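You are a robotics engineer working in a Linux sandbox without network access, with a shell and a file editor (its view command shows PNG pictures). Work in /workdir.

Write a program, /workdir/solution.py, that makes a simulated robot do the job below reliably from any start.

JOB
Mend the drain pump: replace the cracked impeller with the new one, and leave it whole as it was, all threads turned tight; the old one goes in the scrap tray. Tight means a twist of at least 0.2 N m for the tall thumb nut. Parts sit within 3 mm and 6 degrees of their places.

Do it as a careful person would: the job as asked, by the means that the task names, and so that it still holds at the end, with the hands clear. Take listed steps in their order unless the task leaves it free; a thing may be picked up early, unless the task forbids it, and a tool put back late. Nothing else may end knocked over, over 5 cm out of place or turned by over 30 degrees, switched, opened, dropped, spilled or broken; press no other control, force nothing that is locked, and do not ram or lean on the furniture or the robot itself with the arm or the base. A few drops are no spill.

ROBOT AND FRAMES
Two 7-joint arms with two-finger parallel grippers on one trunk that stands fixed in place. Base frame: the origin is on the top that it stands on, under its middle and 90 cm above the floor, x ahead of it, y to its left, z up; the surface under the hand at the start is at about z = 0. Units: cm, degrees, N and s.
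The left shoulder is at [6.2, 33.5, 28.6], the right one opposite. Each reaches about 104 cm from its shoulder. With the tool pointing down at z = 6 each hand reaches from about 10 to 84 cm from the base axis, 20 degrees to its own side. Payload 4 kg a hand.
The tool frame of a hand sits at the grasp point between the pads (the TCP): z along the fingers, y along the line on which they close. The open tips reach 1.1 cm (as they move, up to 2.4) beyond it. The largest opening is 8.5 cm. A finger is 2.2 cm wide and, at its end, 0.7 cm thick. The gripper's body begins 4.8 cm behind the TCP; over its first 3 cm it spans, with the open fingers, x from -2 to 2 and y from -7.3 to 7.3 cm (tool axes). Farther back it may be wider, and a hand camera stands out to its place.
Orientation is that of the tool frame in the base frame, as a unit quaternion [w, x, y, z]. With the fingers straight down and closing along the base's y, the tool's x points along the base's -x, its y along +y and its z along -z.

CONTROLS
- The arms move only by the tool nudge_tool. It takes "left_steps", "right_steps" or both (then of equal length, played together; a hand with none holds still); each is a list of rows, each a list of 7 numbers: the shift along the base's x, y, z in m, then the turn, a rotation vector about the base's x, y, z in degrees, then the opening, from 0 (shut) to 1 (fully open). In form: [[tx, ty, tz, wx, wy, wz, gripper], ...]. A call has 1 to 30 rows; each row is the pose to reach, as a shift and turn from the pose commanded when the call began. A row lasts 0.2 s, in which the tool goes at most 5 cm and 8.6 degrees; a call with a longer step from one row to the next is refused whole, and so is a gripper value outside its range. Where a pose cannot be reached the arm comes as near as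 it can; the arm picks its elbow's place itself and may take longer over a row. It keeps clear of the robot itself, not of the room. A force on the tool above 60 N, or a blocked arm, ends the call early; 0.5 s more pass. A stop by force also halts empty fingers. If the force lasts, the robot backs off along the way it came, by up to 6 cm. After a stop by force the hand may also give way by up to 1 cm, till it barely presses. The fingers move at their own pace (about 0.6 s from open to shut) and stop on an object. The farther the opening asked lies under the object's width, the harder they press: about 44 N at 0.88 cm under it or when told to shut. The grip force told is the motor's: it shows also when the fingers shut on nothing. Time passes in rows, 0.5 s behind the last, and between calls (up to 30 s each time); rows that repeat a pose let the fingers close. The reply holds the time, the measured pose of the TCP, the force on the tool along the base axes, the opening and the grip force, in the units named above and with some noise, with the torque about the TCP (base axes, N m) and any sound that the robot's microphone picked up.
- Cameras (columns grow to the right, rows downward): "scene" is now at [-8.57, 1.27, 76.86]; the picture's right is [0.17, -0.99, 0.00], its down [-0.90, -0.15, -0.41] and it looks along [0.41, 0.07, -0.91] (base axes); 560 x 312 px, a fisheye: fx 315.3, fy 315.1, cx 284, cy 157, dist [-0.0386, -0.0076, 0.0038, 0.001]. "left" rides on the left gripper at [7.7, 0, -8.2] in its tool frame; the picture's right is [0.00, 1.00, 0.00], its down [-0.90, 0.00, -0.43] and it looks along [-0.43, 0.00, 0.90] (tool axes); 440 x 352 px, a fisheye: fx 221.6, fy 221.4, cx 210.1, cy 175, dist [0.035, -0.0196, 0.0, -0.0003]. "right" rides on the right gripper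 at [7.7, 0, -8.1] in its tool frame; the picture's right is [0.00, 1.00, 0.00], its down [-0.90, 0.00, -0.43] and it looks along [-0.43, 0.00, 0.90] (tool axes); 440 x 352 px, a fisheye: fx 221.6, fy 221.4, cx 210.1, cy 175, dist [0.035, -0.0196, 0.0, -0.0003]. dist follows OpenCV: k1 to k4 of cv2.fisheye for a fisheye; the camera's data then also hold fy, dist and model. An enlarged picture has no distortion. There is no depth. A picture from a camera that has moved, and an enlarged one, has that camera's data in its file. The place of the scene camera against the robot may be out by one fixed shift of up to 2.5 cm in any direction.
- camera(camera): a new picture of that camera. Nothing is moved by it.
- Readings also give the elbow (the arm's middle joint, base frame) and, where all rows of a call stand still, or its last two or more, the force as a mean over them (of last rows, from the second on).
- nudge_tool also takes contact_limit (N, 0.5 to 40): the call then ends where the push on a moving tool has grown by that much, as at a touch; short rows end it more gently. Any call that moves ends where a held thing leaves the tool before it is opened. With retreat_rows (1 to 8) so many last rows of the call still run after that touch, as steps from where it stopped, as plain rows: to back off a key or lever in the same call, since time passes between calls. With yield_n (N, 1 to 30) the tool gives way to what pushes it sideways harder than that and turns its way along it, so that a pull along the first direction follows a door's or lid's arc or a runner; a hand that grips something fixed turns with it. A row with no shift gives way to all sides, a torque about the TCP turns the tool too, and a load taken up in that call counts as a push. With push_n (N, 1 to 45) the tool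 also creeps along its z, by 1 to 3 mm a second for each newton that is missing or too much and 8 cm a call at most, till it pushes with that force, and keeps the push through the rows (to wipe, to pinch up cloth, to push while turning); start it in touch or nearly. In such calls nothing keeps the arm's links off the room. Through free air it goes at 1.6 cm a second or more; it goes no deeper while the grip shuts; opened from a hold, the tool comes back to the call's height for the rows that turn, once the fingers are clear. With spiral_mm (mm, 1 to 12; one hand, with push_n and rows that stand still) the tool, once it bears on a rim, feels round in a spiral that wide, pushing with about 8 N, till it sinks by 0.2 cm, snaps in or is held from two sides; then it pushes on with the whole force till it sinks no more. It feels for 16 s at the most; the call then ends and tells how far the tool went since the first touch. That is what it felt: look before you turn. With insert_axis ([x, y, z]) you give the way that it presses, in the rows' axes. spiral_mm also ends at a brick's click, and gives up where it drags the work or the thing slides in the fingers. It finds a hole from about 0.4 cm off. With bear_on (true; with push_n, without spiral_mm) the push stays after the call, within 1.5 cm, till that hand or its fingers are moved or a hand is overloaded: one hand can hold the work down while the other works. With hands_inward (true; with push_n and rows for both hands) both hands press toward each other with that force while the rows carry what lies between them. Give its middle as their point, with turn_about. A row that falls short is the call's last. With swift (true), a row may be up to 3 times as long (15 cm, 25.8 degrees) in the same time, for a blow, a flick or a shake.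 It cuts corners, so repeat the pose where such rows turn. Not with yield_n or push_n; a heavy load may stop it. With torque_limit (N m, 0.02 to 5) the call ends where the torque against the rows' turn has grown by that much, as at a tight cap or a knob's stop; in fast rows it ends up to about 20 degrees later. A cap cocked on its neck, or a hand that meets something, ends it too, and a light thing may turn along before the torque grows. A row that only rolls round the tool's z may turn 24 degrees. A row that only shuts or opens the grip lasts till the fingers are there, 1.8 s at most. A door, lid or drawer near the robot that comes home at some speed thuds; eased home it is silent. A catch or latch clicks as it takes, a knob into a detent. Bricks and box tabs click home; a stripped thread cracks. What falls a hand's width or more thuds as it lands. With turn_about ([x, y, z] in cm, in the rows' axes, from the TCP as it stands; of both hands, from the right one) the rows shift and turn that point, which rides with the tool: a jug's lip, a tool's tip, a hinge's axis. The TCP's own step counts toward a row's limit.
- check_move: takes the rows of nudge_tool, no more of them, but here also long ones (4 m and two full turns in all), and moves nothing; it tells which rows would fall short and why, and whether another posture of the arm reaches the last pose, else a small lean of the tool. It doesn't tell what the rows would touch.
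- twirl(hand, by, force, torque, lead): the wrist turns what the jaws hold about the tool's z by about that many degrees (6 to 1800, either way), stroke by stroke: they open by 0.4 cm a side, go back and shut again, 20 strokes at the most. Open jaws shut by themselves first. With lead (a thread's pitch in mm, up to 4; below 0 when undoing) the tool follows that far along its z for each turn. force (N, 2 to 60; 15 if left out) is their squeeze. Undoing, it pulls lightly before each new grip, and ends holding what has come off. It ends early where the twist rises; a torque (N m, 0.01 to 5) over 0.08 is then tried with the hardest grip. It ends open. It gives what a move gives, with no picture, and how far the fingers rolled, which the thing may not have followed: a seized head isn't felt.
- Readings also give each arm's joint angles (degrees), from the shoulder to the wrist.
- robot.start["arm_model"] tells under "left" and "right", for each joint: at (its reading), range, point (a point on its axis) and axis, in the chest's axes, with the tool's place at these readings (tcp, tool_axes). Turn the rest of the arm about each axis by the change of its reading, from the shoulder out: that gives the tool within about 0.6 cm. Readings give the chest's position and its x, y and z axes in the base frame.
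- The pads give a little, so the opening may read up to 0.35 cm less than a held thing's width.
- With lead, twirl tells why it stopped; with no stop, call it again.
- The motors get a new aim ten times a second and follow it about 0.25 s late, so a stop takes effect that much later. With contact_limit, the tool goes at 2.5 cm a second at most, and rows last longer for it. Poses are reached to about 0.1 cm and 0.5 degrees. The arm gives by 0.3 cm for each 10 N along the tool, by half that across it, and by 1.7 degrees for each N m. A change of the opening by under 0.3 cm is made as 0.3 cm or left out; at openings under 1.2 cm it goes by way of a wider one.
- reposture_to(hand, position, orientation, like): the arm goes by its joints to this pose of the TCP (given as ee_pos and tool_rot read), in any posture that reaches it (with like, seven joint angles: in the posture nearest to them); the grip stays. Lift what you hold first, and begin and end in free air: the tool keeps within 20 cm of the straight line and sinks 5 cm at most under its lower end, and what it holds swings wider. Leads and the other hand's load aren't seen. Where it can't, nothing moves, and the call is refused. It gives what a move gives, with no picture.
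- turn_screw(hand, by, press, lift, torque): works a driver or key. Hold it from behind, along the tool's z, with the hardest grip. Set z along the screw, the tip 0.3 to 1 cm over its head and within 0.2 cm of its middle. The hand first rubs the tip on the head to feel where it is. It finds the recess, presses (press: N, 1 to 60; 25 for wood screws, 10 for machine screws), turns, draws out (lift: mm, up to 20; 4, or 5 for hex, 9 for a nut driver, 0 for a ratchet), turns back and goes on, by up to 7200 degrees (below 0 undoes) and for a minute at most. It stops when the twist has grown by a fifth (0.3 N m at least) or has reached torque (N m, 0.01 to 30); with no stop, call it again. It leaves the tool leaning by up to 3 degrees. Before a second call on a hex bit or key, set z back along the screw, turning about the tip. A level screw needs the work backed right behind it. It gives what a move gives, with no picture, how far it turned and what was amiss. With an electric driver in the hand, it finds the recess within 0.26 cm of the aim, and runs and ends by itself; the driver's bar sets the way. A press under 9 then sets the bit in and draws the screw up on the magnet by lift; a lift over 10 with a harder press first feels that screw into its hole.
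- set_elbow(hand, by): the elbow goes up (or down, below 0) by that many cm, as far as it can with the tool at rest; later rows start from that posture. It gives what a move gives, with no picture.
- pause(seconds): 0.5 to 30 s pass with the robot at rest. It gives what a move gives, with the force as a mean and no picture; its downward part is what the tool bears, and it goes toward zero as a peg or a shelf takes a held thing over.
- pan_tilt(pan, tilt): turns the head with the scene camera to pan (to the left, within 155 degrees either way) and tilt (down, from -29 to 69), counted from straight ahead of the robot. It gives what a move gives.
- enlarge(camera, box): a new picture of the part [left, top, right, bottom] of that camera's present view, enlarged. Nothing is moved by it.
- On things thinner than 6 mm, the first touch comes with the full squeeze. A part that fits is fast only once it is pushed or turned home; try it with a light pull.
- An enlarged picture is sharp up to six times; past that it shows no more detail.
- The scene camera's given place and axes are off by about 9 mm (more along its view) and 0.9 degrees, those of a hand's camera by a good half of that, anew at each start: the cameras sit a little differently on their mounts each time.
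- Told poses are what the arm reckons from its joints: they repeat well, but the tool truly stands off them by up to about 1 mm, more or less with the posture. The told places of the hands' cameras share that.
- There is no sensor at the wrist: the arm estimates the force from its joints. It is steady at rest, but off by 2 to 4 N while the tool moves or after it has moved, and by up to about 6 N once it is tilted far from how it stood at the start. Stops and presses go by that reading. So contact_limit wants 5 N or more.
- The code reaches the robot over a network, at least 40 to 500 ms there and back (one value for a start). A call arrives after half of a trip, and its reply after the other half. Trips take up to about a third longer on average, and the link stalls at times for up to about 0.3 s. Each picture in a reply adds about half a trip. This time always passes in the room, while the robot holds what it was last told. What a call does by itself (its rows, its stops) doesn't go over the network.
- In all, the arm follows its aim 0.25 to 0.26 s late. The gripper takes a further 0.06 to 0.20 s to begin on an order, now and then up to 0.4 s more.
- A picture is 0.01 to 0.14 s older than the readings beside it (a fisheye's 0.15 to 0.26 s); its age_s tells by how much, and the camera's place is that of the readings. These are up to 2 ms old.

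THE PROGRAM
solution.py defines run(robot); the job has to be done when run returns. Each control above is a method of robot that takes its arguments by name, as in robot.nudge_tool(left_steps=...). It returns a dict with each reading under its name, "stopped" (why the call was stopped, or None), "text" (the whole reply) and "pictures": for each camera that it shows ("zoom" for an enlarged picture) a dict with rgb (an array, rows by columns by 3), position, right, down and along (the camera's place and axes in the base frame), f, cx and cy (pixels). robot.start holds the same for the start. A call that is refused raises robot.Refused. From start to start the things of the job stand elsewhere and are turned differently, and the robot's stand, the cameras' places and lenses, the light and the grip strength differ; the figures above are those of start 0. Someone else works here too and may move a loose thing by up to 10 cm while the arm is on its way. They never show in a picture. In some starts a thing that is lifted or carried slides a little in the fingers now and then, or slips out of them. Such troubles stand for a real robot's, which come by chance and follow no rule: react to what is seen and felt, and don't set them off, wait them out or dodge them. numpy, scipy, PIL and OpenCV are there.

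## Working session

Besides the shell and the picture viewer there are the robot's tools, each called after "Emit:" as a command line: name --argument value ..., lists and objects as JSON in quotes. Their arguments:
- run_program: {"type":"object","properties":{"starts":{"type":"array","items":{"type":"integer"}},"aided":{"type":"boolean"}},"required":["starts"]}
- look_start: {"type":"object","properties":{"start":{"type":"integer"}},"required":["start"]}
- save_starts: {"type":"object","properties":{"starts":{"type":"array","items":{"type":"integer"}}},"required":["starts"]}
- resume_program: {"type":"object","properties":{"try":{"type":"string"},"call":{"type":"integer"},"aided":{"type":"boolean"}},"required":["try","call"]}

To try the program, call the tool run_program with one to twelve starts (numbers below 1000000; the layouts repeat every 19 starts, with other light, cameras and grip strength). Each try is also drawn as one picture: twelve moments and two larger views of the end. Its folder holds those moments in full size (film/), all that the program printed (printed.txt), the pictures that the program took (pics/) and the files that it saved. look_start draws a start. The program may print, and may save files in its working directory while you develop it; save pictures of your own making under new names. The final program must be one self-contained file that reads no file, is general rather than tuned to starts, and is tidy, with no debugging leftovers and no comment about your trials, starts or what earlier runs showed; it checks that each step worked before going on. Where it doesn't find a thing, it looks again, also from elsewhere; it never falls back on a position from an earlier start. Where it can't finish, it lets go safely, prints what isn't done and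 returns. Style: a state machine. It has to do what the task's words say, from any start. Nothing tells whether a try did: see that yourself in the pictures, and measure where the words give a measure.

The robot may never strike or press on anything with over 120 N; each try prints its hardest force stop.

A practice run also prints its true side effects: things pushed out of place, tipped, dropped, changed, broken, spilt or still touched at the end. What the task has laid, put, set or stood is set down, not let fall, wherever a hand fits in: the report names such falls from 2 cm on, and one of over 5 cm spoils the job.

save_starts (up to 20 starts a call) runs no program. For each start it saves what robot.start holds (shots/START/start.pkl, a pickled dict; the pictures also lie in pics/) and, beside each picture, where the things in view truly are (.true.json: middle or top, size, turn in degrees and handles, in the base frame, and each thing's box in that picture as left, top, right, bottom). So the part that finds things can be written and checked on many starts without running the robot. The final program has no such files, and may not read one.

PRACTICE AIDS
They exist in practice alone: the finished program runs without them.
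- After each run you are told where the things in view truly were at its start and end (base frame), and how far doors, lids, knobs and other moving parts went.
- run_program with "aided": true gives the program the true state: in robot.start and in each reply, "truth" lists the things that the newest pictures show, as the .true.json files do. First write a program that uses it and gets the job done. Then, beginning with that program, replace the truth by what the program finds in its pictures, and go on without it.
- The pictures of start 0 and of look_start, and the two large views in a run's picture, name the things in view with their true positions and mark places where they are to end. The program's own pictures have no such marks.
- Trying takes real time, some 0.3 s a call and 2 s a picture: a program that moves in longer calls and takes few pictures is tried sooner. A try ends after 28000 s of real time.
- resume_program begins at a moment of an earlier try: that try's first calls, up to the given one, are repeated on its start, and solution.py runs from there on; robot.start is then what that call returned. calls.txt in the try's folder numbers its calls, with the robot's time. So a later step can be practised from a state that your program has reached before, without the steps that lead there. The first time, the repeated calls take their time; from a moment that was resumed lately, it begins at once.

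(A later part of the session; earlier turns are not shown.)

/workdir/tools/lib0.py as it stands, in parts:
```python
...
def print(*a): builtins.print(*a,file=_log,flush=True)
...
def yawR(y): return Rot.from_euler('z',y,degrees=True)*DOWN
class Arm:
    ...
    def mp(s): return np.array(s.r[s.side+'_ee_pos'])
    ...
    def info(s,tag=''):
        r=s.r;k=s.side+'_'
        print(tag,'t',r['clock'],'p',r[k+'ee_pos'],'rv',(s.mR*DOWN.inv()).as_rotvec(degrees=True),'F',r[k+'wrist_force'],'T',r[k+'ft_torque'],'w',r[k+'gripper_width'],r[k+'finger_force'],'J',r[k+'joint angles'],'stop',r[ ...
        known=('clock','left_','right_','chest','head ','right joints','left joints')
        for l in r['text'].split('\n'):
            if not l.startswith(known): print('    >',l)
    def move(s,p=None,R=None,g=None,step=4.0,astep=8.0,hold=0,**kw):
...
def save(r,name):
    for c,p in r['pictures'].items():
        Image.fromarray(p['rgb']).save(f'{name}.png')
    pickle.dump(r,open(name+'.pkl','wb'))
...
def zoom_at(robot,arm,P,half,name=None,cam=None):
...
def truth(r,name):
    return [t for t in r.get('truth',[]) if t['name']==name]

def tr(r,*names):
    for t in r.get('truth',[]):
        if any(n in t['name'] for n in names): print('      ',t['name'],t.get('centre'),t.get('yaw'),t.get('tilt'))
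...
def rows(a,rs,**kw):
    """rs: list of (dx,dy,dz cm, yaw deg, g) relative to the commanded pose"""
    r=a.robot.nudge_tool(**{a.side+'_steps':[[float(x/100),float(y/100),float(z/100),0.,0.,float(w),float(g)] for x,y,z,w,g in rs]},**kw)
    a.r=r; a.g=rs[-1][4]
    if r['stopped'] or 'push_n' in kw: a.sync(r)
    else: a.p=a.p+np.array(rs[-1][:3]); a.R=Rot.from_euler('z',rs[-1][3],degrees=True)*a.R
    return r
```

```bash
cd /workdir; grep -v "26.2," runs/006*/log.txt | cut -c1-230
```

```text
rolled t 6.6 p [33.94, 11.01, 20.0] rv [-0.127  0.254 89.838] F [1.0, -1.8, -1.1] T [0.3, 0.18, 0.12] w 3.57 0.2 J [95.7, 63.6, 95.7, 81.4, -64.3, 99.0, -101.1] stop None
down t 7.9 p [33.91, 11.05, 13.27] rv [ 0.     0.255 90.   ] F [-0.1, -1.5, -1.9] T [0.22, 0.13, 0.14] w 3.57 0.0 J [96.1, 69.0, 92.2, 87.0, -69.0, 93.4, -98.1] stop None
stroke 0 t 13.6 p [33.89, 11.05, 13.41] rv [ 0.12  -0.24  59.234] F [-0.4, 0.4, 0.3] T [0.16, 0.08, 0.03] w 2.49 43.6 J [22.7, 64.2, -79.6, 84.2, 63.3, 83.1, 136.3] stop None
  pause t 14.6 p [33.89, 11.05, 13.41] rv [ 0.12  -0.24  59.077] F [-0.2, 1.1, 0.7] T [0.18, 0.13, 0.03] w 2.49 43.9 J [22.7, 64.2, -79.6, 84.2, 63.2, 83.1, 136.2] stop None
       pump motor [28.5, 11.0, 5.4] -90.0 0
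       tall thumb nut [33.9, 11.0, 10.0] -121.0 0
  pull t 15.9 p [33.89, 11.04, 13.41] rv [ 0.12  -0.24  59.077] F [0.3, 2.3, -4.9] T [0.26, 0.09, 0.03] w 2.49 44.3 J [22.7, 64.1, -79.6, 84.2, 63.2, 83.0, 136.2] stop None
       pump motor [28.5, 11.0, 5.4] -90.0 0
       tall thumb nut [33.9, 11.0, 10.0] -121.0 0
wall 20.952977895736694
  back t 21.9 p [33.91, 11.03, 13.47] rv [ 0.127 -0.127 89.838] F [1.8, 0.1, -1.4] T [-0.11, 0.32, 0.08] w 3.45 0.1 J [94.4, 57.0, 75.0, 87.3, -55.8, 78.9, -105.1] stop None
stroke 1 t 27.4 p [33.92, 11.08, 13.5] rv [ 0.12  -0.24  59.077] F [-1.2, 1.1, -0.5] T [0.32, 0.08, 0.02] w 2.49 44.1 J [24.1, 58.3, -70.4, 84.1, 55.7, 76.5, 140.6] stop None
  pause t 28.5 p [33.92, 11.08, 13.5] rv [ 0.12  -0.24  59.177] F [-1.5, 0.9, 0.2] T [0.31, 0.03, 0.05] w 2.49 43.4 J [24.1, 58.3, -70.4, 84.2, 55.7, 76.4, 140.6] stop None
       pump motor [28.5, 11.0, 5.4] -90.0 0
       tall thumb nut [33.9, 11.0, 10.1] -152.0 0
  pull t 29.8 p [33.92, 11.08, 13.5] rv [ 0.24  -0.24  59.177] F [-0.9, 2.5, -5.5] T [0.38, -0.01, 0.05] w 2.49 43.7 J [24.1, 58.3, -70.4, 84.2, 55.6, 76.4, 140.6] stop None
       pump motor [28.5, 11.0, 5.4] -90.0 0
       tall thumb nut [33.9, 11.0, 10.1] -152.0 0
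wall 21.192557334899902
  back t 35.8 p [33.93, 11.09, 13.46] rv [-0.127 -0.127 89.838] F [0.7, 0.1, -1.5] T [-0.04, 0.1, 0.07] w 3.45 0.1 J [94.0, 56.1, 73.3, 87.0, -54.4, 77.8, -106.2] stop None
stroke 2 t 41.5 p [33.92, 11.1, 13.62] rv [ 0.24  -0.12  59.177] F [-0.6, 1.0, 0.9] T [0.31, 0.22, 0.11] w 2.49 44.3 J [23.0, 62.3, -76.9, 83.9, 60.7, 81.2, 137.8] stop None
  pause t 42.6 p [33.92, 11.09, 13.62] rv [ 0.24  -0.12  59.177] F [-0.3, 1.5, 1.0] T [0.27, 0.29, 0.08] w 2.49 43.5 J [23.0, 62.2, -76.9, 84.0, 60.7, 81.1, 137.8] stop None
       pump motor [28.5, 11.0, 5.4] -90.0 0
       tall thumb nut [33.9, 11.0, 10.2] 177.0 0
  pull t 43.9 p [33.92, 11.09, 13.62] rv [ 0.24  -0.12  59.177] F [-0.1, 3.7, -4.6] T [0.29, 0.17, 0.08] w 2.49 44.3 J [23.0, 62.2, -76.9, 84.0, 60.7, 81.0, 137.8] stop None
       pump motor [28.5, 11.0, 5.4] -90.0 0
       tall thumb nut [33.9, 11.0, 10.2] 177.0 0
wall 17.63135051727295
  back t 49.8 p [33.89, 11.03, 13.58] rv [ 0.254 -0.127 89.676] F [-0.2, 0.9, -1.5] T [-0.07, -0.14, 0.01] w 3.45 0.0 J [93.9, 55.9, 73.2, 87.1, -54.3, 77.8, -106.2] stop None
stroke 3 t 55.6 p [33.92, 11.07, 13.71] rv [ 0.12  -0.24  59.177] F [-2.0, -1.1, 1.7] T [-0.1, -0.15, 0.1] w 2.49 44.1 J [23.0, 62.2, -77.0, 83.9, 60.7, 81.3, 137.8] stop None
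  pause t 56.6 p [33.93, 11.07, 13.71] rv [ 0.    -0.12  59.078] F [-0.9, -0.4, 1.9] T [-0.12, -0.04, 0.1] w 2.49 43.6 J [23.0, 62.2, -76.9, 83.8, 60.6, 81.3, 137.8] stop None
       pump motor [28.5, 11.0, 5.4] -90.0 0
       tall thumb nut [33.9, 11.0, 10.3] 146.0 0
  pull t 58.0 p [33.92, 11.07, 13.71] rv [ 0.12  -0.24  59.077] F [-0.4, 0.1, -3.4] T [0.06, 0.03, 0.1] w 2.49 44.1 J [23.0, 62.1, -76.9, 83.9, 60.6, 81.3, 137.8] stop None
       pump motor [28.5, 11.0, 5.4] -90.0 0
       tall thumb nut [33.9, 11.0, 10.3] 146.0 0
wall 15.159691333770752
  back t 63.9 p [33.9, 11.04, 13.66] rv [ 0.127 -0.127 89.838] F [0.4, -0.8, -1.3] T [0.01, -0.01, -0.06] w 3.45 0.1 J [93.9, 55.7, 73.1, 87.1, -54.1, 77.7, -106.3] stop None
stroke 4 t 69.7 p [33.93, 11.05, 13.79] rv [ 0.24  -0.24  59.077] F [-1.4, -1.5, 0.9] T [0.12, -0.23, -0.01] w 2.49 43.4 J [22.9, 62.2, -77.2, 83.9, 60.8, 81.4, 137.7] stop None
  pause t 70.7 p [33.93, 11.06, 13.78] rv [ 0.12  -0.12  58.978] F [-0.6, -1.0, 1.5] T [0.08, -0.03, -0.05] w 2.49 44.0 J [23.0, 62.2, -77.1, 83.8, 60.8, 81.5, 137.6] stop None
       pump motor [28.5, 11.0, 5.4] -90.0 0
       tall thumb nut [33.9, 11.0, 10.4] 115.0 0
  pull t 72.0 p [33.93, 11.05, 13.79] rv [ 0.12  -0.12  58.978] F [0.1, 0.1, -6.3] T [0.15, -0.06, -0.03] w 2.49 43.8 J [23.0, 62.1, -77.1, 83.9, 60.7, 81.4, 137.6] stop None
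       pump motor [28.5, 11.0, 5.4] -90.0 0
       tall thumb nut [33.9, 11.0, 10.4] 115.0 0
wall 16.08823871612549
  back t 78.0 p [33.88, 11.01, 13.75] rv [ 0.127 -0.127 89.676] F [0.8, 0.1, -1.3] T [0.0, 0.17, 0.15] w 3.45 0.1 J [93.5, 54.7, 71.4, 87.1, -52.8, 76.7, -107.1] stop None
stroke 5 t 83.5 p [33.93, 11.08, 13.87] rv [ 0.12  -0.24  58.978] F [-0.7, -3.5, -0.2] T [0.25, -0.04, 0.2] w 2.49 43.9 J [24.0, 58.4, -71.2, 83.9, 55.9, 77.3, 140.3] stop None
  pause t 84.6 p [33.93, 11.08, 13.88] rv [ 0.    -0.24  58.822] F [-0.5, -2.9, 1.0] T [0.17, -0.12, 0.21] w 2.49 43.7 J [24.0, 58.4, -71.2, 83.8, 55.9, 77.4, 140.1] stop None
       pump motor [28.5, 11.0, 5.4] -90.0 0
       tall thumb nut [33.9, 11.0, 10.4] 83.0 0
  pull t 85.9 p [33.93, 11.08, 13.88] rv [ 0.    -0.239 58.666] F [-0.7, -1.5, -4.7] T [0.12, -0.26, 0.21] w 2.49 44.1 J [24.1, 58.4, -71.1, 83.8, 55.8, 77.4, 140.1] stop None
       pump motor [28.5, 11.0, 5.4] -90.0 0
       tall thumb nut [33.9, 11.0, 10.4] 83.0 0
wall 15.212057113647461
  back t 92.2 p [33.92, 11.11, 13.82] rv [ 0.    -0.254 89.838] F [0.7, -1.5, 0.2] T [0.21, 0.14, 0.05] w 3.45 0.0 J [93.5, 54.5, 71.2, 86.9, -52.4, 76.4, -107.4] stop None
stroke 6 t 98.0 p [33.92, 11.03, 13.91] rv [-0.12   0.    59.333] F [0.8, -1.0, 0.7] T [0.19, 0.18, 0.05] w 2.49 43.9 J [24.0, 58.6, -71.4, 83.6, 55.9, 77.8, 140.6] stop None
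  pause t 99.0 p [33.93, 11.03, 13.91] rv [-0.12   0.    59.078] F [0.2, -1.3, 1.2] T [0.21, 0.19, 0.07] w 2.49 44.1 J [24.1, 58.6, -71.4, 83.6, 55.8, 77.8, 140.6] stop None
       pump motor [28.5, 11.0, 5.4] -90.0 0
       tall thumb nut [34.0, 11.0, 10.5] 52.0 0
  pull t 100.3 p [33.9, 11.0, 14.13] rv [-0.12   0.    58.978] F [-0.5, 0.0, -1.4] T [0.15, -0.11, -0.02] w 2.49 44.0 J [24.1, 58.4, -71.4, 83.5, 55.7, 78.0, 140.5] stop None
       pump motor [28.5, 11.0, 5.4] -90.0 0
       tall thumb nut [34.0, 10.9, 10.7] 52.0 0
wall 15.906287908554077
off
up t 101.7 p [33.91, 10.99, 14.43] rv [-0.12   0.    58.978] F [0.7, -0.8, -1.9] T [0.17, 0.17, -0.01] w 2.49 43.4 J [24.0, 58.1, -71.6, 83.3, 55.4, 78.3, 140.7] stop None
       pump motor [28.5, 11.0, 5.4] -90.0 0
       tall thumb nut [33.9, 10.9, 11.0] 52.0 0
up t 103.1 p [33.91, 10.97, 14.72] rv [-0.12   0.    58.978] F [1.3, -0.5, -2.2] T [0.17, 0.18, -0.13] w 2.49 44.1 J [24.0, 57.9, -71.7, 83.1, 55.2, 78.5, 140.8] stop None
       pump motor [28.5, 11.0, 5.4] -90.0 0
       tall thumb nut [33.9, 10.9, 11.3] 52.0 0
up t 104.4 p [33.92, 10.98, 15.01] rv [-0.12   0.    58.978] F [0.3, -0.9, -3.1] T [0.21, -0.01, -0.13] w 2.49 44.2 J [24.0, 57.7, -71.8, 82.9, 55.0, 78.8, 141.0] stop None
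       pump motor [28.5, 11.0, 5.4] -90.0 0
       tall thumb nut [33.9, 10.9, 11.6] 52.0 0
up t 105.8 p [33.89, 10.99, 15.28] rv [-0.12   0.    58.978] F [0.5, -0.3, -2.4] T [0.08, 0.04, 0.0] w 2.49 43.8 J [24.0, 57.5, -71.9, 82.7, 54.8, 79.1, 141.2] stop None
       pump motor [28.5, 11.0, 5.4] -90.0 0
       tall thumb nut [33.9, 10.9, 11.9] 52.0 0
```

```bash
cd /workdir; cat > tools/e5.py <<'E'
def G(w): return min(1,max(0,w/8.5))
def near(r,name,P):
    ts=truth(r,name)
    if not ts: return None
    return np.array(min(ts,key=lambda t:np.hypot(*(np.array(t['centre'])[:2]-P[:2])))['centre'])
def yaw_to(a,y):
    while abs(y-a.yaw)>0.01:
        d=np.clip(y-a.yaw,-170,170); a.yaw+=d; a.move(R=yawR(a.yaw),astep=23.9)
def go(a,p,y=None,g=None,**kw):
    if y is not None: yaw_to(a,y)
    return a.move(p,yawR(a.yaw),g,**kw)
def snap(robot,a,P,half,name,*names):
    r=zoom_at(robot,a,P,half,name); print(name); tr(r,*names); return r
def setdown(a,xy,z,wopen):
    go(a,[*xy,z+0.6]); go(a,[*xy,z-0.4],step=0.15,contact_limit=5); a.info(f'setdown exp {z:.2f}')
    go(a,[*xy,a.mp[2]+0.02],hold=1); a.move(g=G(wopen)); a.info('opened')
def run(robot):
    a=Arm(robot,'right'); a.yaw=0
    go(a,[32,2,30]); r=robot.camera(camera='right')
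    C=np.array(truth(r,'pump motor')[0]['centre'])*[1,1,0]
    I=np.array(truth(r,'new impeller')[0]['centre'])*[1,1,0]
    S=np.array(truth(r,'scrap')[0]['top'])*[1,1,0]
    nuts=[np.array(t['centre'])*[1,1,0] for t in truth(r,'tall thumb nut')]
    parks=[C+[8,-16,0],C+[0,-16,0],C+[-8,-16,0]]; HP=C+[8.5,-27,0]; CP=C+[-9,-24,0]
    Z=np.array([0,0,1.])
    OPEN=0.40; SHUT=0.15
    for n,N in enumerate(nuts):
        go(a,N+20*Z,-180,G(4)); go(a,N+16.5*Z,-270,hold=1); snap(robot,a,N+11*Z,55,f'nut{n}_above')
        go(a,N+13.3*Z,step=2)
        for k in range(9):
            rows(a,[(0,0,0,0,SHUT)]+[(0,0,0,23.5*i,SHUT) for i in range(1,15)]); z0=a.mp[2]; a.yaw=59
            if k>=5:
                rows(a,[(0,0,0.2,0,SHUT),(0,0,0.4,0,SHUT),(0,0,0.4,0,SHUT)]); a.info(f'pull {k} {a.mp[2]-z0:.2f}')
                if a.mp[2]-z0>0.15: break
                rows(a,[(0,0,-0.4,0,SHUT)])
            rows(a,[(0,0,0.09,0,OPEN)]+[(0,0,0.09,-23.5*i,OPEN) for i in range(1,15)])
        go(a,N+20*Z,hold=1); r=snap(robot,a,a.mp-3.5*Z,55,f'nut{n}_held0','nut')
        go(a,parks[n]+20*Z,0); go(a,parks[n]+9*Z,hold=1); r=snap(robot,a,a.mp-3.5*Z,55,f'nut{n}_held1','nut')
        setdown(a,parks[n][:2],13.3-7.6+0.9,4.0)
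        go(a,parks[n]+11*Z,hold=1); snap(robot,a,parks[n]+3.5*Z,55,f'nut{n}_parked','nut','motor'); go(a,parks[n]+20*Z)
    go(a,C+20*Z,0,G(4.5),hold=1); snap(robot,a,C+9*Z,85,'hous_above')
    go(a,C+14.0*Z,step=2); a.move(g=0.1); a.info('housing'); snap(robot,a,C+9*Z,110,'hous_grasp','housing')
    go(a,C+16*Z,step=0.5,contact_limit=15); a.info('lift'); go(a,C+21*Z,hold=1); snap(robot,a,a.mp-5*Z,110,'hous_held0','housing','motor','cap')
    go(a,HP+21*Z); go(a,HP+10*Z,hold=1); snap(robot,a,a.mp-5*Z,110,'hous_held1','housing')
    setdown(a,HP[:2],14-7.1+0.9,4.5)
    go(a,HP+14*Z,hold=1); snap(robot,a,HP+3*Z,85,'hous_parked','housing'); go(a,HP+22*Z); save(robot.camera(camera='right'),'wide1')
    go(a,C+22*Z); go(a,C+16*Z,g=G(3.2),hold=1); snap(robot,a,C+8*Z,85,'cap_above0'); go(a,C+16*Z,-90,hold=1); snap(robot,a,C+8*Z,85,'cap_above1'); go(a,C+16*Z,0)
    go(a,C+11.75*Z,step=2); a.move(g=0.0); a.info('cap'); snap(robot,a,C+9*Z,55,'cap_grasp','cap')
    for j in range(6):
        go(a,a.p+0.3*Z,hold=1); a.info('cap pull'); tr(a.r,'cap','motor','cracked')
    go(a,C+18*Z,hold=1); snap(robot,a,a.mp-2*Z,45,'cap_held0','cap','motor','cracked')
    go(a,CP+18*Z); go(a,CP+6*Z,hold=1); snap(robot,a,a.mp-2*Z,45,'cap_held1','cap')
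    setdown(a,CP[:2],11.75-9.1+0.9,3.2)
    go(a,CP+7*Z,hold=1); snap(robot,a,CP+1.5*Z,45,'cap_parked','cap'); go(a,CP+18*Z)
    go(a,C+18*Z,g=G(6.3)); go(a,C+14*Z,hold=1); snap(robot,a,C+8*Z,55,'old_above')
    go(a,C+9.85*Z,step=2); a.move(g=G(3.5)); a.info('old'); snap(robot,a,C+8*Z,65,'old_grasp','cracked')
    for j in range(4):
        go(a,a.p+0.4*Z,hold=1); a.info('old pull'); tr(a.r,'motor','cracked')
    go(a,C+17*Z,hold=1); snap(robot,a,a.mp-2*Z,65,'old_held0','cracked','motor')
    go(a,S+17*Z); go(a,S+9*Z,hold=1); a.info('tray'); save(robot.camera(camera='right'),'wide2')
    setdown(a,S[:2],9.85-7.3+1.3,5.8)
    go(a,S+12*Z,hold=1); snap(robot,a,S+2*Z,85,'old_tray','cracked','scrap'); go(a,S+18*Z)
    go(a,C+18*Z); go(a,C+15*Z,hold=1); snap(robot,a,C+8*Z,85,'bare0'); go(a,C+13*Z,-90,hold=1); snap(robot,a,C+8*Z,45,'bare1'); go(a,C+18*Z,0)
    go(a,I+18*Z,g=G(6.3)); go(a,I+8*Z,hold=1); r=snap(robot,a,I+2*Z,55,'new_above','new')
    I=near(r,'new impeller',I)*[1,1,0]
    go(a,I+8*Z); go(a,I+3.45*Z,step=2); a.move(g=G(3.5)); a.info('new'); snap(robot,a,I+2*Z,65,'new_grasp','new')
    go(a,I+8*Z,hold=1); snap(robot,a,a.mp-2*Z,65,'new_held0','new'); go(a,I+18*Z); go(a,C+18*Z); 
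    def align(name,tag,T,z,half=65):
        go(a,[*a.p[:2],z],hold=2); r=snap(robot,a,a.mp-3*Z,half,tag,name,'motor'); c=near(r,name,a.mp); d=(T-c)*[1,1,0]; print('align',d)
        go(a,a.p+d,hold=2)
    align('new impeller','new_held1',C,13.2)
    go(a,[*a.p[:2],9.5],step=0.2,contact_limit=6); a.info('new in exp 9.85'); snap(robot,a,C+8*Z,65,'new_in','new','motor')
    go(a,a.mp); a.move(g=G(6.3)); go(a,C+14*Z,hold=1); snap(robot,a,C+8*Z,55,'new_on','new','motor'); go(a,C+18*Z,g=G(3.2))
    go(a,CP+18*Z); go(a,CP+7*Z,hold=1); r=snap(robot,a,CP+1.5*Z,45,'cap_parked2','cap'); CP=near(r,'shaft cap',CP)*[1,1,0]
    go(a,CP+7*Z); go(a,CP+3.55*Z,step=2); a.move(g=0); a.info('cap'); go(a,CP+18*Z); go(a,C+18*Z)
    align('shaft cap','cap_held2',C,13.2,45)
    go(a,[*a.p[:2],11.5],step=0.2,contact_limit=6); a.info('cap touch exp 11.75'); tr(a.r,'cap')
    for j in range(7):
        go(a,a.p-0.2*Z,hold=1); a.info('cap push'); tr(a.r,'cap')
        if a.r['right_wrist_force'][2]>28: break
    go(a,a.mp); a.move(g=G(3.2)); go(a,C+15*Z,hold=1); snap(robot,a,C+9*Z,45,'cap_on','cap','new','motor'); go(a,C+21*Z,g=G(4.5))
    go(a,HP+21*Z); go(a,HP+14*Z,hold=1); r=snap(robot,a,HP+3*Z,85,'hous_parked2','housing'); HP=near(r,'pump housing',HP)*[1,1,0]-[0.07,0,0]
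    go(a,HP+14*Z); go(a,HP+7.8*Z,step=2); a.move(g=0.1); go(a,HP+21*Z); go(a,C+21*Z)
    align('pump housing','hous_held2',C+[0.07,0,0],18.5,110)
    go(a,[*a.p[:2],15.6],hold=1); snap(robot,a,a.mp-5*Z,110,'hous_held3','housing')
    go(a,[*a.p[:2],13.6],step=0.2,contact_limit=6); a.info('hous in exp 14.0'); snap(robot,a,a.mp-5*Z,110,'hous_in','housing')
    go(a,a.mp); a.move(g=G(4.5)); go(a,C+20*Z,hold=1); snap(robot,a,C+9*Z,85,'hous_on','housing','motor')
    n=1; N=nuts[n]
    go(a,parks[n]+20*Z,g=G(4)); go(a,parks[n]+11*Z,hold=1); r=snap(robot,a,parks[n]+3.5*Z,55,'nut_parked2','nut'); P=near(r,'tall thumb nut',parks[n])*[1,1,0]
    go(a,P+11*Z); go(a,P+6.6*Z,step=2); a.move(g=SHUT); go(a,P+20*Z); go(a,N+20*Z,59)
    align('tall thumb nut','nut_held2',N,15.3,55)
    go(a,[*a.p[:2],13.3],step=0.15,contact_limit=5); a.info('nut touch'); snap(robot,a,a.mp-3.5*Z,55,'nut_touch','nut')
    go(a,a.mp-0.15*Z)
    for k in range(9):
        r=rows(a,[(0,0,0,0,SHUT)]+[(0,0,0,-23.5*i,SHUT) for i in range(1,15)],torque_limit=0.3); a.info(f'in {k}'); tr(r,'nut','motor')
        if r['stopped']: break
        z0=a.mp[2]
        rows(a,[(0,0,0.2,0,SHUT),(0,0,0.4,0,SHUT),(0,0,0.4,0,SHUT)]); a.info(f'pull {k} {a.mp[2]-z0:.2f}')
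        rows(a,[(0,0,-0.49,0,SHUT),(0,0,-0.49,0,OPEN)]+[(0,0,-0.49,23.5*i,OPEN) for i in range(1,15)])
    snap(robot,a,a.mp-3.5*Z,55,'nut_tight','nut')
E
cat tools/lib0.py tools/e5.py > solution.py
```

```text
(no output)
```

Emit:
run_program --starts '[0,3,10,17]' --aided true

```text
start 0: the program ran to its end; ended at 478 s after 272 calls; force stops 0; side effects: dp housing is still touched; dp nut1 is still touched; picture: runs/007_start0/film.png
truly, at the start (base frame, cm): pump motor middle [28.5, 11.0, 5.4], turned -90.0 degrees; new impeller middle [26.5, -20.0, 1.8], turned -90.0 degrees; pump housing middle [28.6, 11.0, 10.4], turned -90.0 degrees; shaft cap middle [28.5, 11.0, 9.9], turned -90.0 degrees; tall thumb nut middle [33.9, 11.0, 9.9], turned -90.0 degrees; tall thumb nut middle [26.2, 15.9, 9.9], turned -90.0 degrees; tall thumb nut middle [26.2, 6.1, 9.9], turned -90.0 degrees; cracked impeller middle [28.5, 11.0, 8.2], turned -90.0 degrees; scrap top [23.5, 30.0, 1.3], turned -90.0 degrees; starch trigger middle [40.4, 60.3, 18.1], turned to -0.0 degrees (shut 0.0, open 20.0); stain remover trigger middle [56.5, 59.7, 18.1], turned to -0.0 degrees (shut 0.0, open 20.0); starch spray bottle middle [43.9, 61.0, 11.6], turned -170.0 degrees; iron heat dial middle [57.5, 28.5, 7.9], turned to 0.0 degrees (shut 0.0, open 270.0); stain remover spray bottle middle [59.9, 60.9, 11.6], turned -160.0 degrees; leaflet middle [54.0, -12.8, 13.7], turned -90.0 degrees; blue project board middle [29.5, 11.0, 0.5], turned -90.0 degrees
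truly, at the end (base frame, cm): pump motor middle [28.5, 11.0, 5.4], turned -90.0 degrees; new impeller middle [28.6, 11.0, 8.2], turned -88.0 degrees; pump housing middle [29.5, 12.3, 11.5], turned -81.0 degrees; tall thumb nut middle [36.5, -5.1, 3.2], turned -6.0 degrees; tall thumb nut middle [26.2, 15.9, 10.4], turned 69.0 degrees; tall thumb nut middle [20.5, -5.0, 3.2], turned -7.0 degrees; cracked impeller middle [23.6, 30.0, 2.2], turned -90.0 degrees; scrap top [23.5, 30.0, 1.3], turned -90.0 degrees; blue project board middle [29.5, 11.0, 0.5], turned -90.0 degrees; starch trigger middle [40.4, 60.3, 18.1], turned to -0.0 degrees (shut 0.0, open 20.0); scrap tray middle [23.5, 30.0, 2.3], turned -90.0 degrees; starch spray bottle middle [43.9, 61.0, 11.6], turned -170.0 degrees; iron heat dial middle [57.5, 28.5, 7.9], turned to 0.0 degrees (shut 0.0, open 270.0); stain remover spray bottle middle [59.9, 60.9, 11.6], turned -160.0 degrees; iron middle [57.5, 30.0, 7.6], turned -90.0 degrees; clothes brush middle [26.0, 61.0, 1.8], turned -176.0 degrees
truly, parts that move: starch trigger turns from 0 (shut) to 20 (open) degrees: -0 at the start, -0 to -0 on the way, -0 at the end; stain remover trigger turns from 0 (shut) to 20 (open) degrees: -0 at the start, -0 to -0 on the way, -0 at the end; iron heat dial turns from 0 (shut) to 270 (open) degrees: 0 at the start, 0 to 0 on the way, 0 at the end; steamer lid turns from 0 (shut) to 95 (open) degrees: -0 at the start, -0 to -0 on the way, -0 at the end; steamer switch turns from 0 (shut) to 50 (open) degrees: -0 at the start, -0 to -0 on the way, -0 at the end

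start 3: the program ran to its end; ended at 607 s after 295 calls; force stops 0; side effects: none; picture: runs/007_start3/film.png
truly, at the start (base frame, cm): pump motor middle [33.5, 11.0, 5.4], turned -90.0 degrees; new impeller middle [31.5, -20.0, 1.8], turned -90.0 degrees; pump housing middle [33.6, 11.0, 10.4], turned -90.0 degrees; tall thumb nut middle [38.9, 11.0, 9.9], turned -90.0 degrees; tall thumb nut middle [31.2, 15.9, 9.9], turned -90.0 degrees; tall thumb nut middle [31.2, 6.1, 9.9], turned -90.0 degrees; scrap top [28.5, 30.0, 1.3], turned -90.0 degrees; starch trigger middle [45.4, 60.3, 18.1], turned to -0.0 degrees (shut 0.0, open 20.0); stain remover trigger middle [61.5, 59.7, 18.1], turned to -0.0 degrees (shut 0.0, open 20.0); starch spray bottle middle [48.9, 61.0, 11.6], turned -170.0 degrees; iron heat dial middle [62.5, 28.5, 7.9], turned to 0.0 degrees (shut 0.0, open 270.0); leaflet middle [59.0, -12.8, 13.7], turned -90.0 degrees; stain remover spray bottle middle [64.9, 60.9, 11.6], turned -160.0 degrees; blue project board middle [34.5, 11.0, 0.5], turned -90.0 degrees; iron middle [62.5, 30.0, 7.6], turned -90.0 degrees; clothes brush middle [31.0, 61.0, 1.8], turned -176.0 degrees
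truly, at the end (base frame, cm): pump motor middle [33.4, 10.9, 5.4], turned -91.0 degrees; new impeller middle [33.4, 11.0, 8.2], turned -90.0 degrees; pump housing middle [34.0, -16.0, 4.2], turned -93.0 degrees; shaft cap middle [33.4, 10.9, 9.9], turned -90.0 degrees; tall thumb nut middle [41.6, -4.7, 3.2], turned -10.0 degrees; tall thumb nut middle [33.4, -4.8, 3.2], turned -7.0 degrees; tall thumb nut middle [25.4, -4.9, 3.2], turned -17.0 degrees; cracked impeller middle [28.3, 30.1, 2.2], turned -93.0 degrees; scrap top [28.4, 30.0, 1.3], turned -90.0 degrees; scrap tray middle [28.4, 30.0, 2.3], turned -90.0 degrees; blue project board middle [34.4, 11.0, 0.5], turned -90.0 degrees; starch trigger middle [45.4, 60.3, 18.1], turned to -0.0 degrees (shut 0.0, open 20.0); stain remover trigger middle [61.5, 59.7, 18.1], turned to -0.0 degrees (shut 0.0, open 20.0); starch spray bottle middle [48.9, 61.0, 11.6], turned -170.0 degrees; iron heat dial middle [62.5, 28.5, 7.9], turned to 0.0 degrees (shut 0.0, open 270.0); iron middle [62.5, 30.0, 7.6], turned -90.0 degrees
truly, parts that move: starch trigger turns from 0 (shut) to 20 (open) degrees: -0 at the start, -0 to -0 on the way, -0 at the end; stain remover trigger turns from 0 (shut) to 20 (open) degrees: -0 at the start, -0 to -0 on the way, -0 at the end; iron heat dial turns from 0 (shut) to 270 (open) degrees: 0 at the start, 0 to 0 on the way, 0 at the end; steamer lid turns from 0 (shut) to 95 (open) degrees: -0 at the start, -0 to -0 on the way, -0 at the end; steamer switch turns from 0 (shut) to 50 (open) degrees: -0 at the start, -0 to -0 on the way, -0 at the end

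start 10: the program ran to its end; ended at 589 s after 287 calls; force stops 1, the hardest at 60 N; side effects: dp nut1 is still touched; picture: runs/007_start10/film.png
truly, at the start (base frame, cm): pump motor middle [32.2, 16.5, 5.4], turned -91.0 degrees; new impeller middle [29.9, -14.5, 1.8], turned -91.0 degrees; pump housing middle [32.2, 16.5, 10.4], turned -91.0 degrees; tall thumb nut middle [37.6, 16.4, 9.9], turned -91.0 degrees; tall thumb nut middle [29.9, 21.4, 9.9], turned -91.0 degrees; tall thumb nut middle [29.8, 11.6, 9.9], turned -91.0 degrees; scrap top [27.3, 35.5, 1.3], turned -91.0 degrees; starch trigger middle [45.4, 65.3, 18.1], turned to -0.0 degrees (shut 0.0, open 20.0); starch spray bottle middle [48.9, 66.0, 11.6], turned -170.0 degrees; stain remover trigger middle [61.5, 64.7, 18.1], turned to -0.0 degrees (shut 0.0, open 20.0); leaflet middle [59.0, -7.8, 13.7], turned -90.0 degrees; scrap tray middle [27.3, 35.5, 2.3], turned -91.0 degrees; iron heat dial middle [62.5, 33.5, 7.9], turned to 0.0 degrees (shut 0.0, open 270.0); clothes brush middle [31.0, 66.0, 1.8], turned -176.0 degrees; blue project board middle [33.2, 16.4, 0.5], turned -91.0 degrees; stain remover spray bottle middle [64.9, 65.9, 11.6], turned -160.0 degrees
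truly, at the end (base frame, cm): pump motor middle [32.1, 16.6, 5.4], turned -90.0 degrees; new impeller middle [32.1, 16.6, 8.2], turned -90.0 degrees; pump housing middle [32.2, 16.7, 10.4], turned -90.0 degrees; tall thumb nut middle [40.2, 0.5, 3.2], turned -7.0 degrees; tall thumb nut middle [29.8, 21.5, 9.9], turned 20.0 degrees; tall thumb nut middle [24.2, 0.5, 3.2], turned -8.0 degrees; cracked impeller middle [27.2, 35.6, 2.2], turned -90.0 degrees; scrap top [27.3, 35.5, 1.3], turned -91.0 degrees; blue project board middle [33.1, 16.5, 0.5], turned -91.0 degrees; scrap tray middle [27.3, 35.5, 2.3], turned -91.0 degrees; starch trigger middle [45.4, 65.3, 18.1], turned to -0.0 degrees (shut 0.0, open 20.0); starch spray bottle middle [48.9, 66.0, 11.6], turned -170.0 degrees; iron heat dial middle [62.5, 33.5, 7.9], turned to 0.0 degrees (shut 0.0, open 270.0); clothes brush middle [31.0, 66.0, 1.8], turned -176.0 degrees; stain remover spray bottle middle [64.9, 65.9, 11.6], turned -160.0 degrees; iron middle [62.5, 35.0, 7.6], turned -90.0 degrees
truly, parts that move: starch trigger turns from 0 (shut) to 20 (open) degrees: -0 at the start, -0 to -0 on the way, -0 at the end; stain remover trigger turns from 0 (shut) to 20 (open) degrees: -0 at the start, -0 to -0 on the way, -0 at the end; iron heat dial turns from 0 (shut) to 270 (open) degrees: 0 at the start, 0 to 0 on the way, 0 at the end; steamer lid turns from 0 (shut) to 95 (open) degrees: -0 at the start, -0 to -0 on the way, -0 at the end; steamer switch turns from 0 (shut) to 50 (open) degrees: -0 at the start, -0 to -0 on the way, -0 at the end

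start 17: the program crashed; ended at 414 s after 219 calls; force stops 0; side effects: none; picture: runs/007_start17/film.png
truly, at the start (base frame, cm): pump motor middle [27.0, 11.5, 5.4], turned -91.0 degrees; new impeller middle [24.4, -19.5, 1.8], turned -91.0 degrees; pump housing middle [27.1, 11.5, 10.4], turned -91.0 degrees; shaft cap middle [27.0, 11.5, 9.9], turned -91.0 degrees; tall thumb nut middle [32.4, 11.4, 9.9], turned -91.0 degrees; tall thumb nut middle [24.8, 16.4, 9.9], turned -91.0 degrees; tall thumb nut middle [24.6, 6.6, 9.9], turned -91.0 degrees; cracked impeller middle [27.0, 11.5, 8.2], turned -91.0 degrees; scrap top [22.3, 30.5, 1.3], turned -91.0 degrees; starch trigger middle [40.4, 60.3, 18.1], turned to -0.0 degrees (shut 0.0, open 20.0); stain remover trigger middle [56.5, 59.7, 18.1], turned to -0.0 degrees (shut 0.0, open 20.0); blue project board middle [28.0, 11.4, 0.5], turned -91.0 degrees; starch spray bottle middle [43.9, 61.0, 11.6], turned -170.0 degrees; leaflet middle [54.0, -12.8, 13.7], turned -90.0 degrees; iron heat dial middle [57.5, 28.5, 7.9], turned to 0.0 degrees (shut 0.0, open 270.0); iron plug middle [67.8, -5.0, 17.2], turned -90.0 degrees
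truly, at the end (base frame, cm): pump motor middle [27.0, 11.5, 5.4], turned -91.0 degrees; new impeller middle [27.0, 11.5, 8.2], turned -91.0 degrees; pump housing middle [35.5, -15.5, 4.2], turned -91.0 degrees; shaft cap middle [16.2, -21.8, 1.7], turned -96.0 degrees; tall thumb nut middle [35.0, -4.6, 3.2], turned -10.0 degrees; tall thumb nut middle [26.9, -4.5, 3.2], turned -10.0 degrees; tall thumb nut middle [19.0, -4.5, 3.2], turned -10.0 degrees; cracked impeller middle [22.3, 30.5, 2.2], turned -91.0 degrees; scrap top [22.3, 30.5, 1.3], turned -91.0 degrees; blue project board middle [28.0, 11.4, 0.5], turned -91.0 degrees; scrap tray middle [22.3, 30.5, 2.3], turned -91.0 degrees; starch trigger middle [40.4, 60.3, 18.1], turned to -0.0 degrees (shut 0.0, open 20.0); stain remover trigger middle [56.5, 59.7, 18.1], turned to -0.0 degrees (shut 0.0, open 20.0); starch spray bottle middle [43.9, 61.0, 11.6], turned -170.0 degrees; iron heat dial middle [57.5, 28.5, 7.9], turned to 0.0 degrees (shut 0.0, open 270.0); stain remover spray bottle middle [59.9, 60.9, 11.6], turned -160.0 degrees
truly, parts that move: starch trigger turns from 0 (shut) to 20 (open) degrees: -0 at the start, -0 to -0 on the way, -0 at the end; stain remover trigger turns from 0 (shut) to 20 (open) degrees: -0 at the start, -0 to -0 on the way, -0 at the end; iron heat dial turns from 0 (shut) to 270 (open) degrees: 0 at the start, 0 to 0 on the way, 0 at the end; steamer lid turns from 0 (shut) to 95 (open) degrees: -0 at the start, -0 to -0 on the way, -0 at the end; steamer switch turns from 0 (shut) to 50 (open) degrees: -0 at the start, -0 to -0 on the way, -0 at the end
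Traceback (most recent call last):
  File "solution.py", line 149, in run
    align('shaft cap','cap_held2',C,13.2,45)
    ~~~~~^^^^^^^^^^^^^^^^^^^^^^^^^^^^^^^^^^^
  File "solution.py", line 142, in align
    go(a,[*a.p[:2],z],hold=2); r=snap(robot,a,a.mp-3*Z,half,tag,name,'motor'); c=near(r,name,a.mp); d=(T-c)*[1,1,0]; print('align',d)
                                                                                                       ~^~
TypeError: unsupported operand type(s) for -: 'float' and 'NoneType'
```

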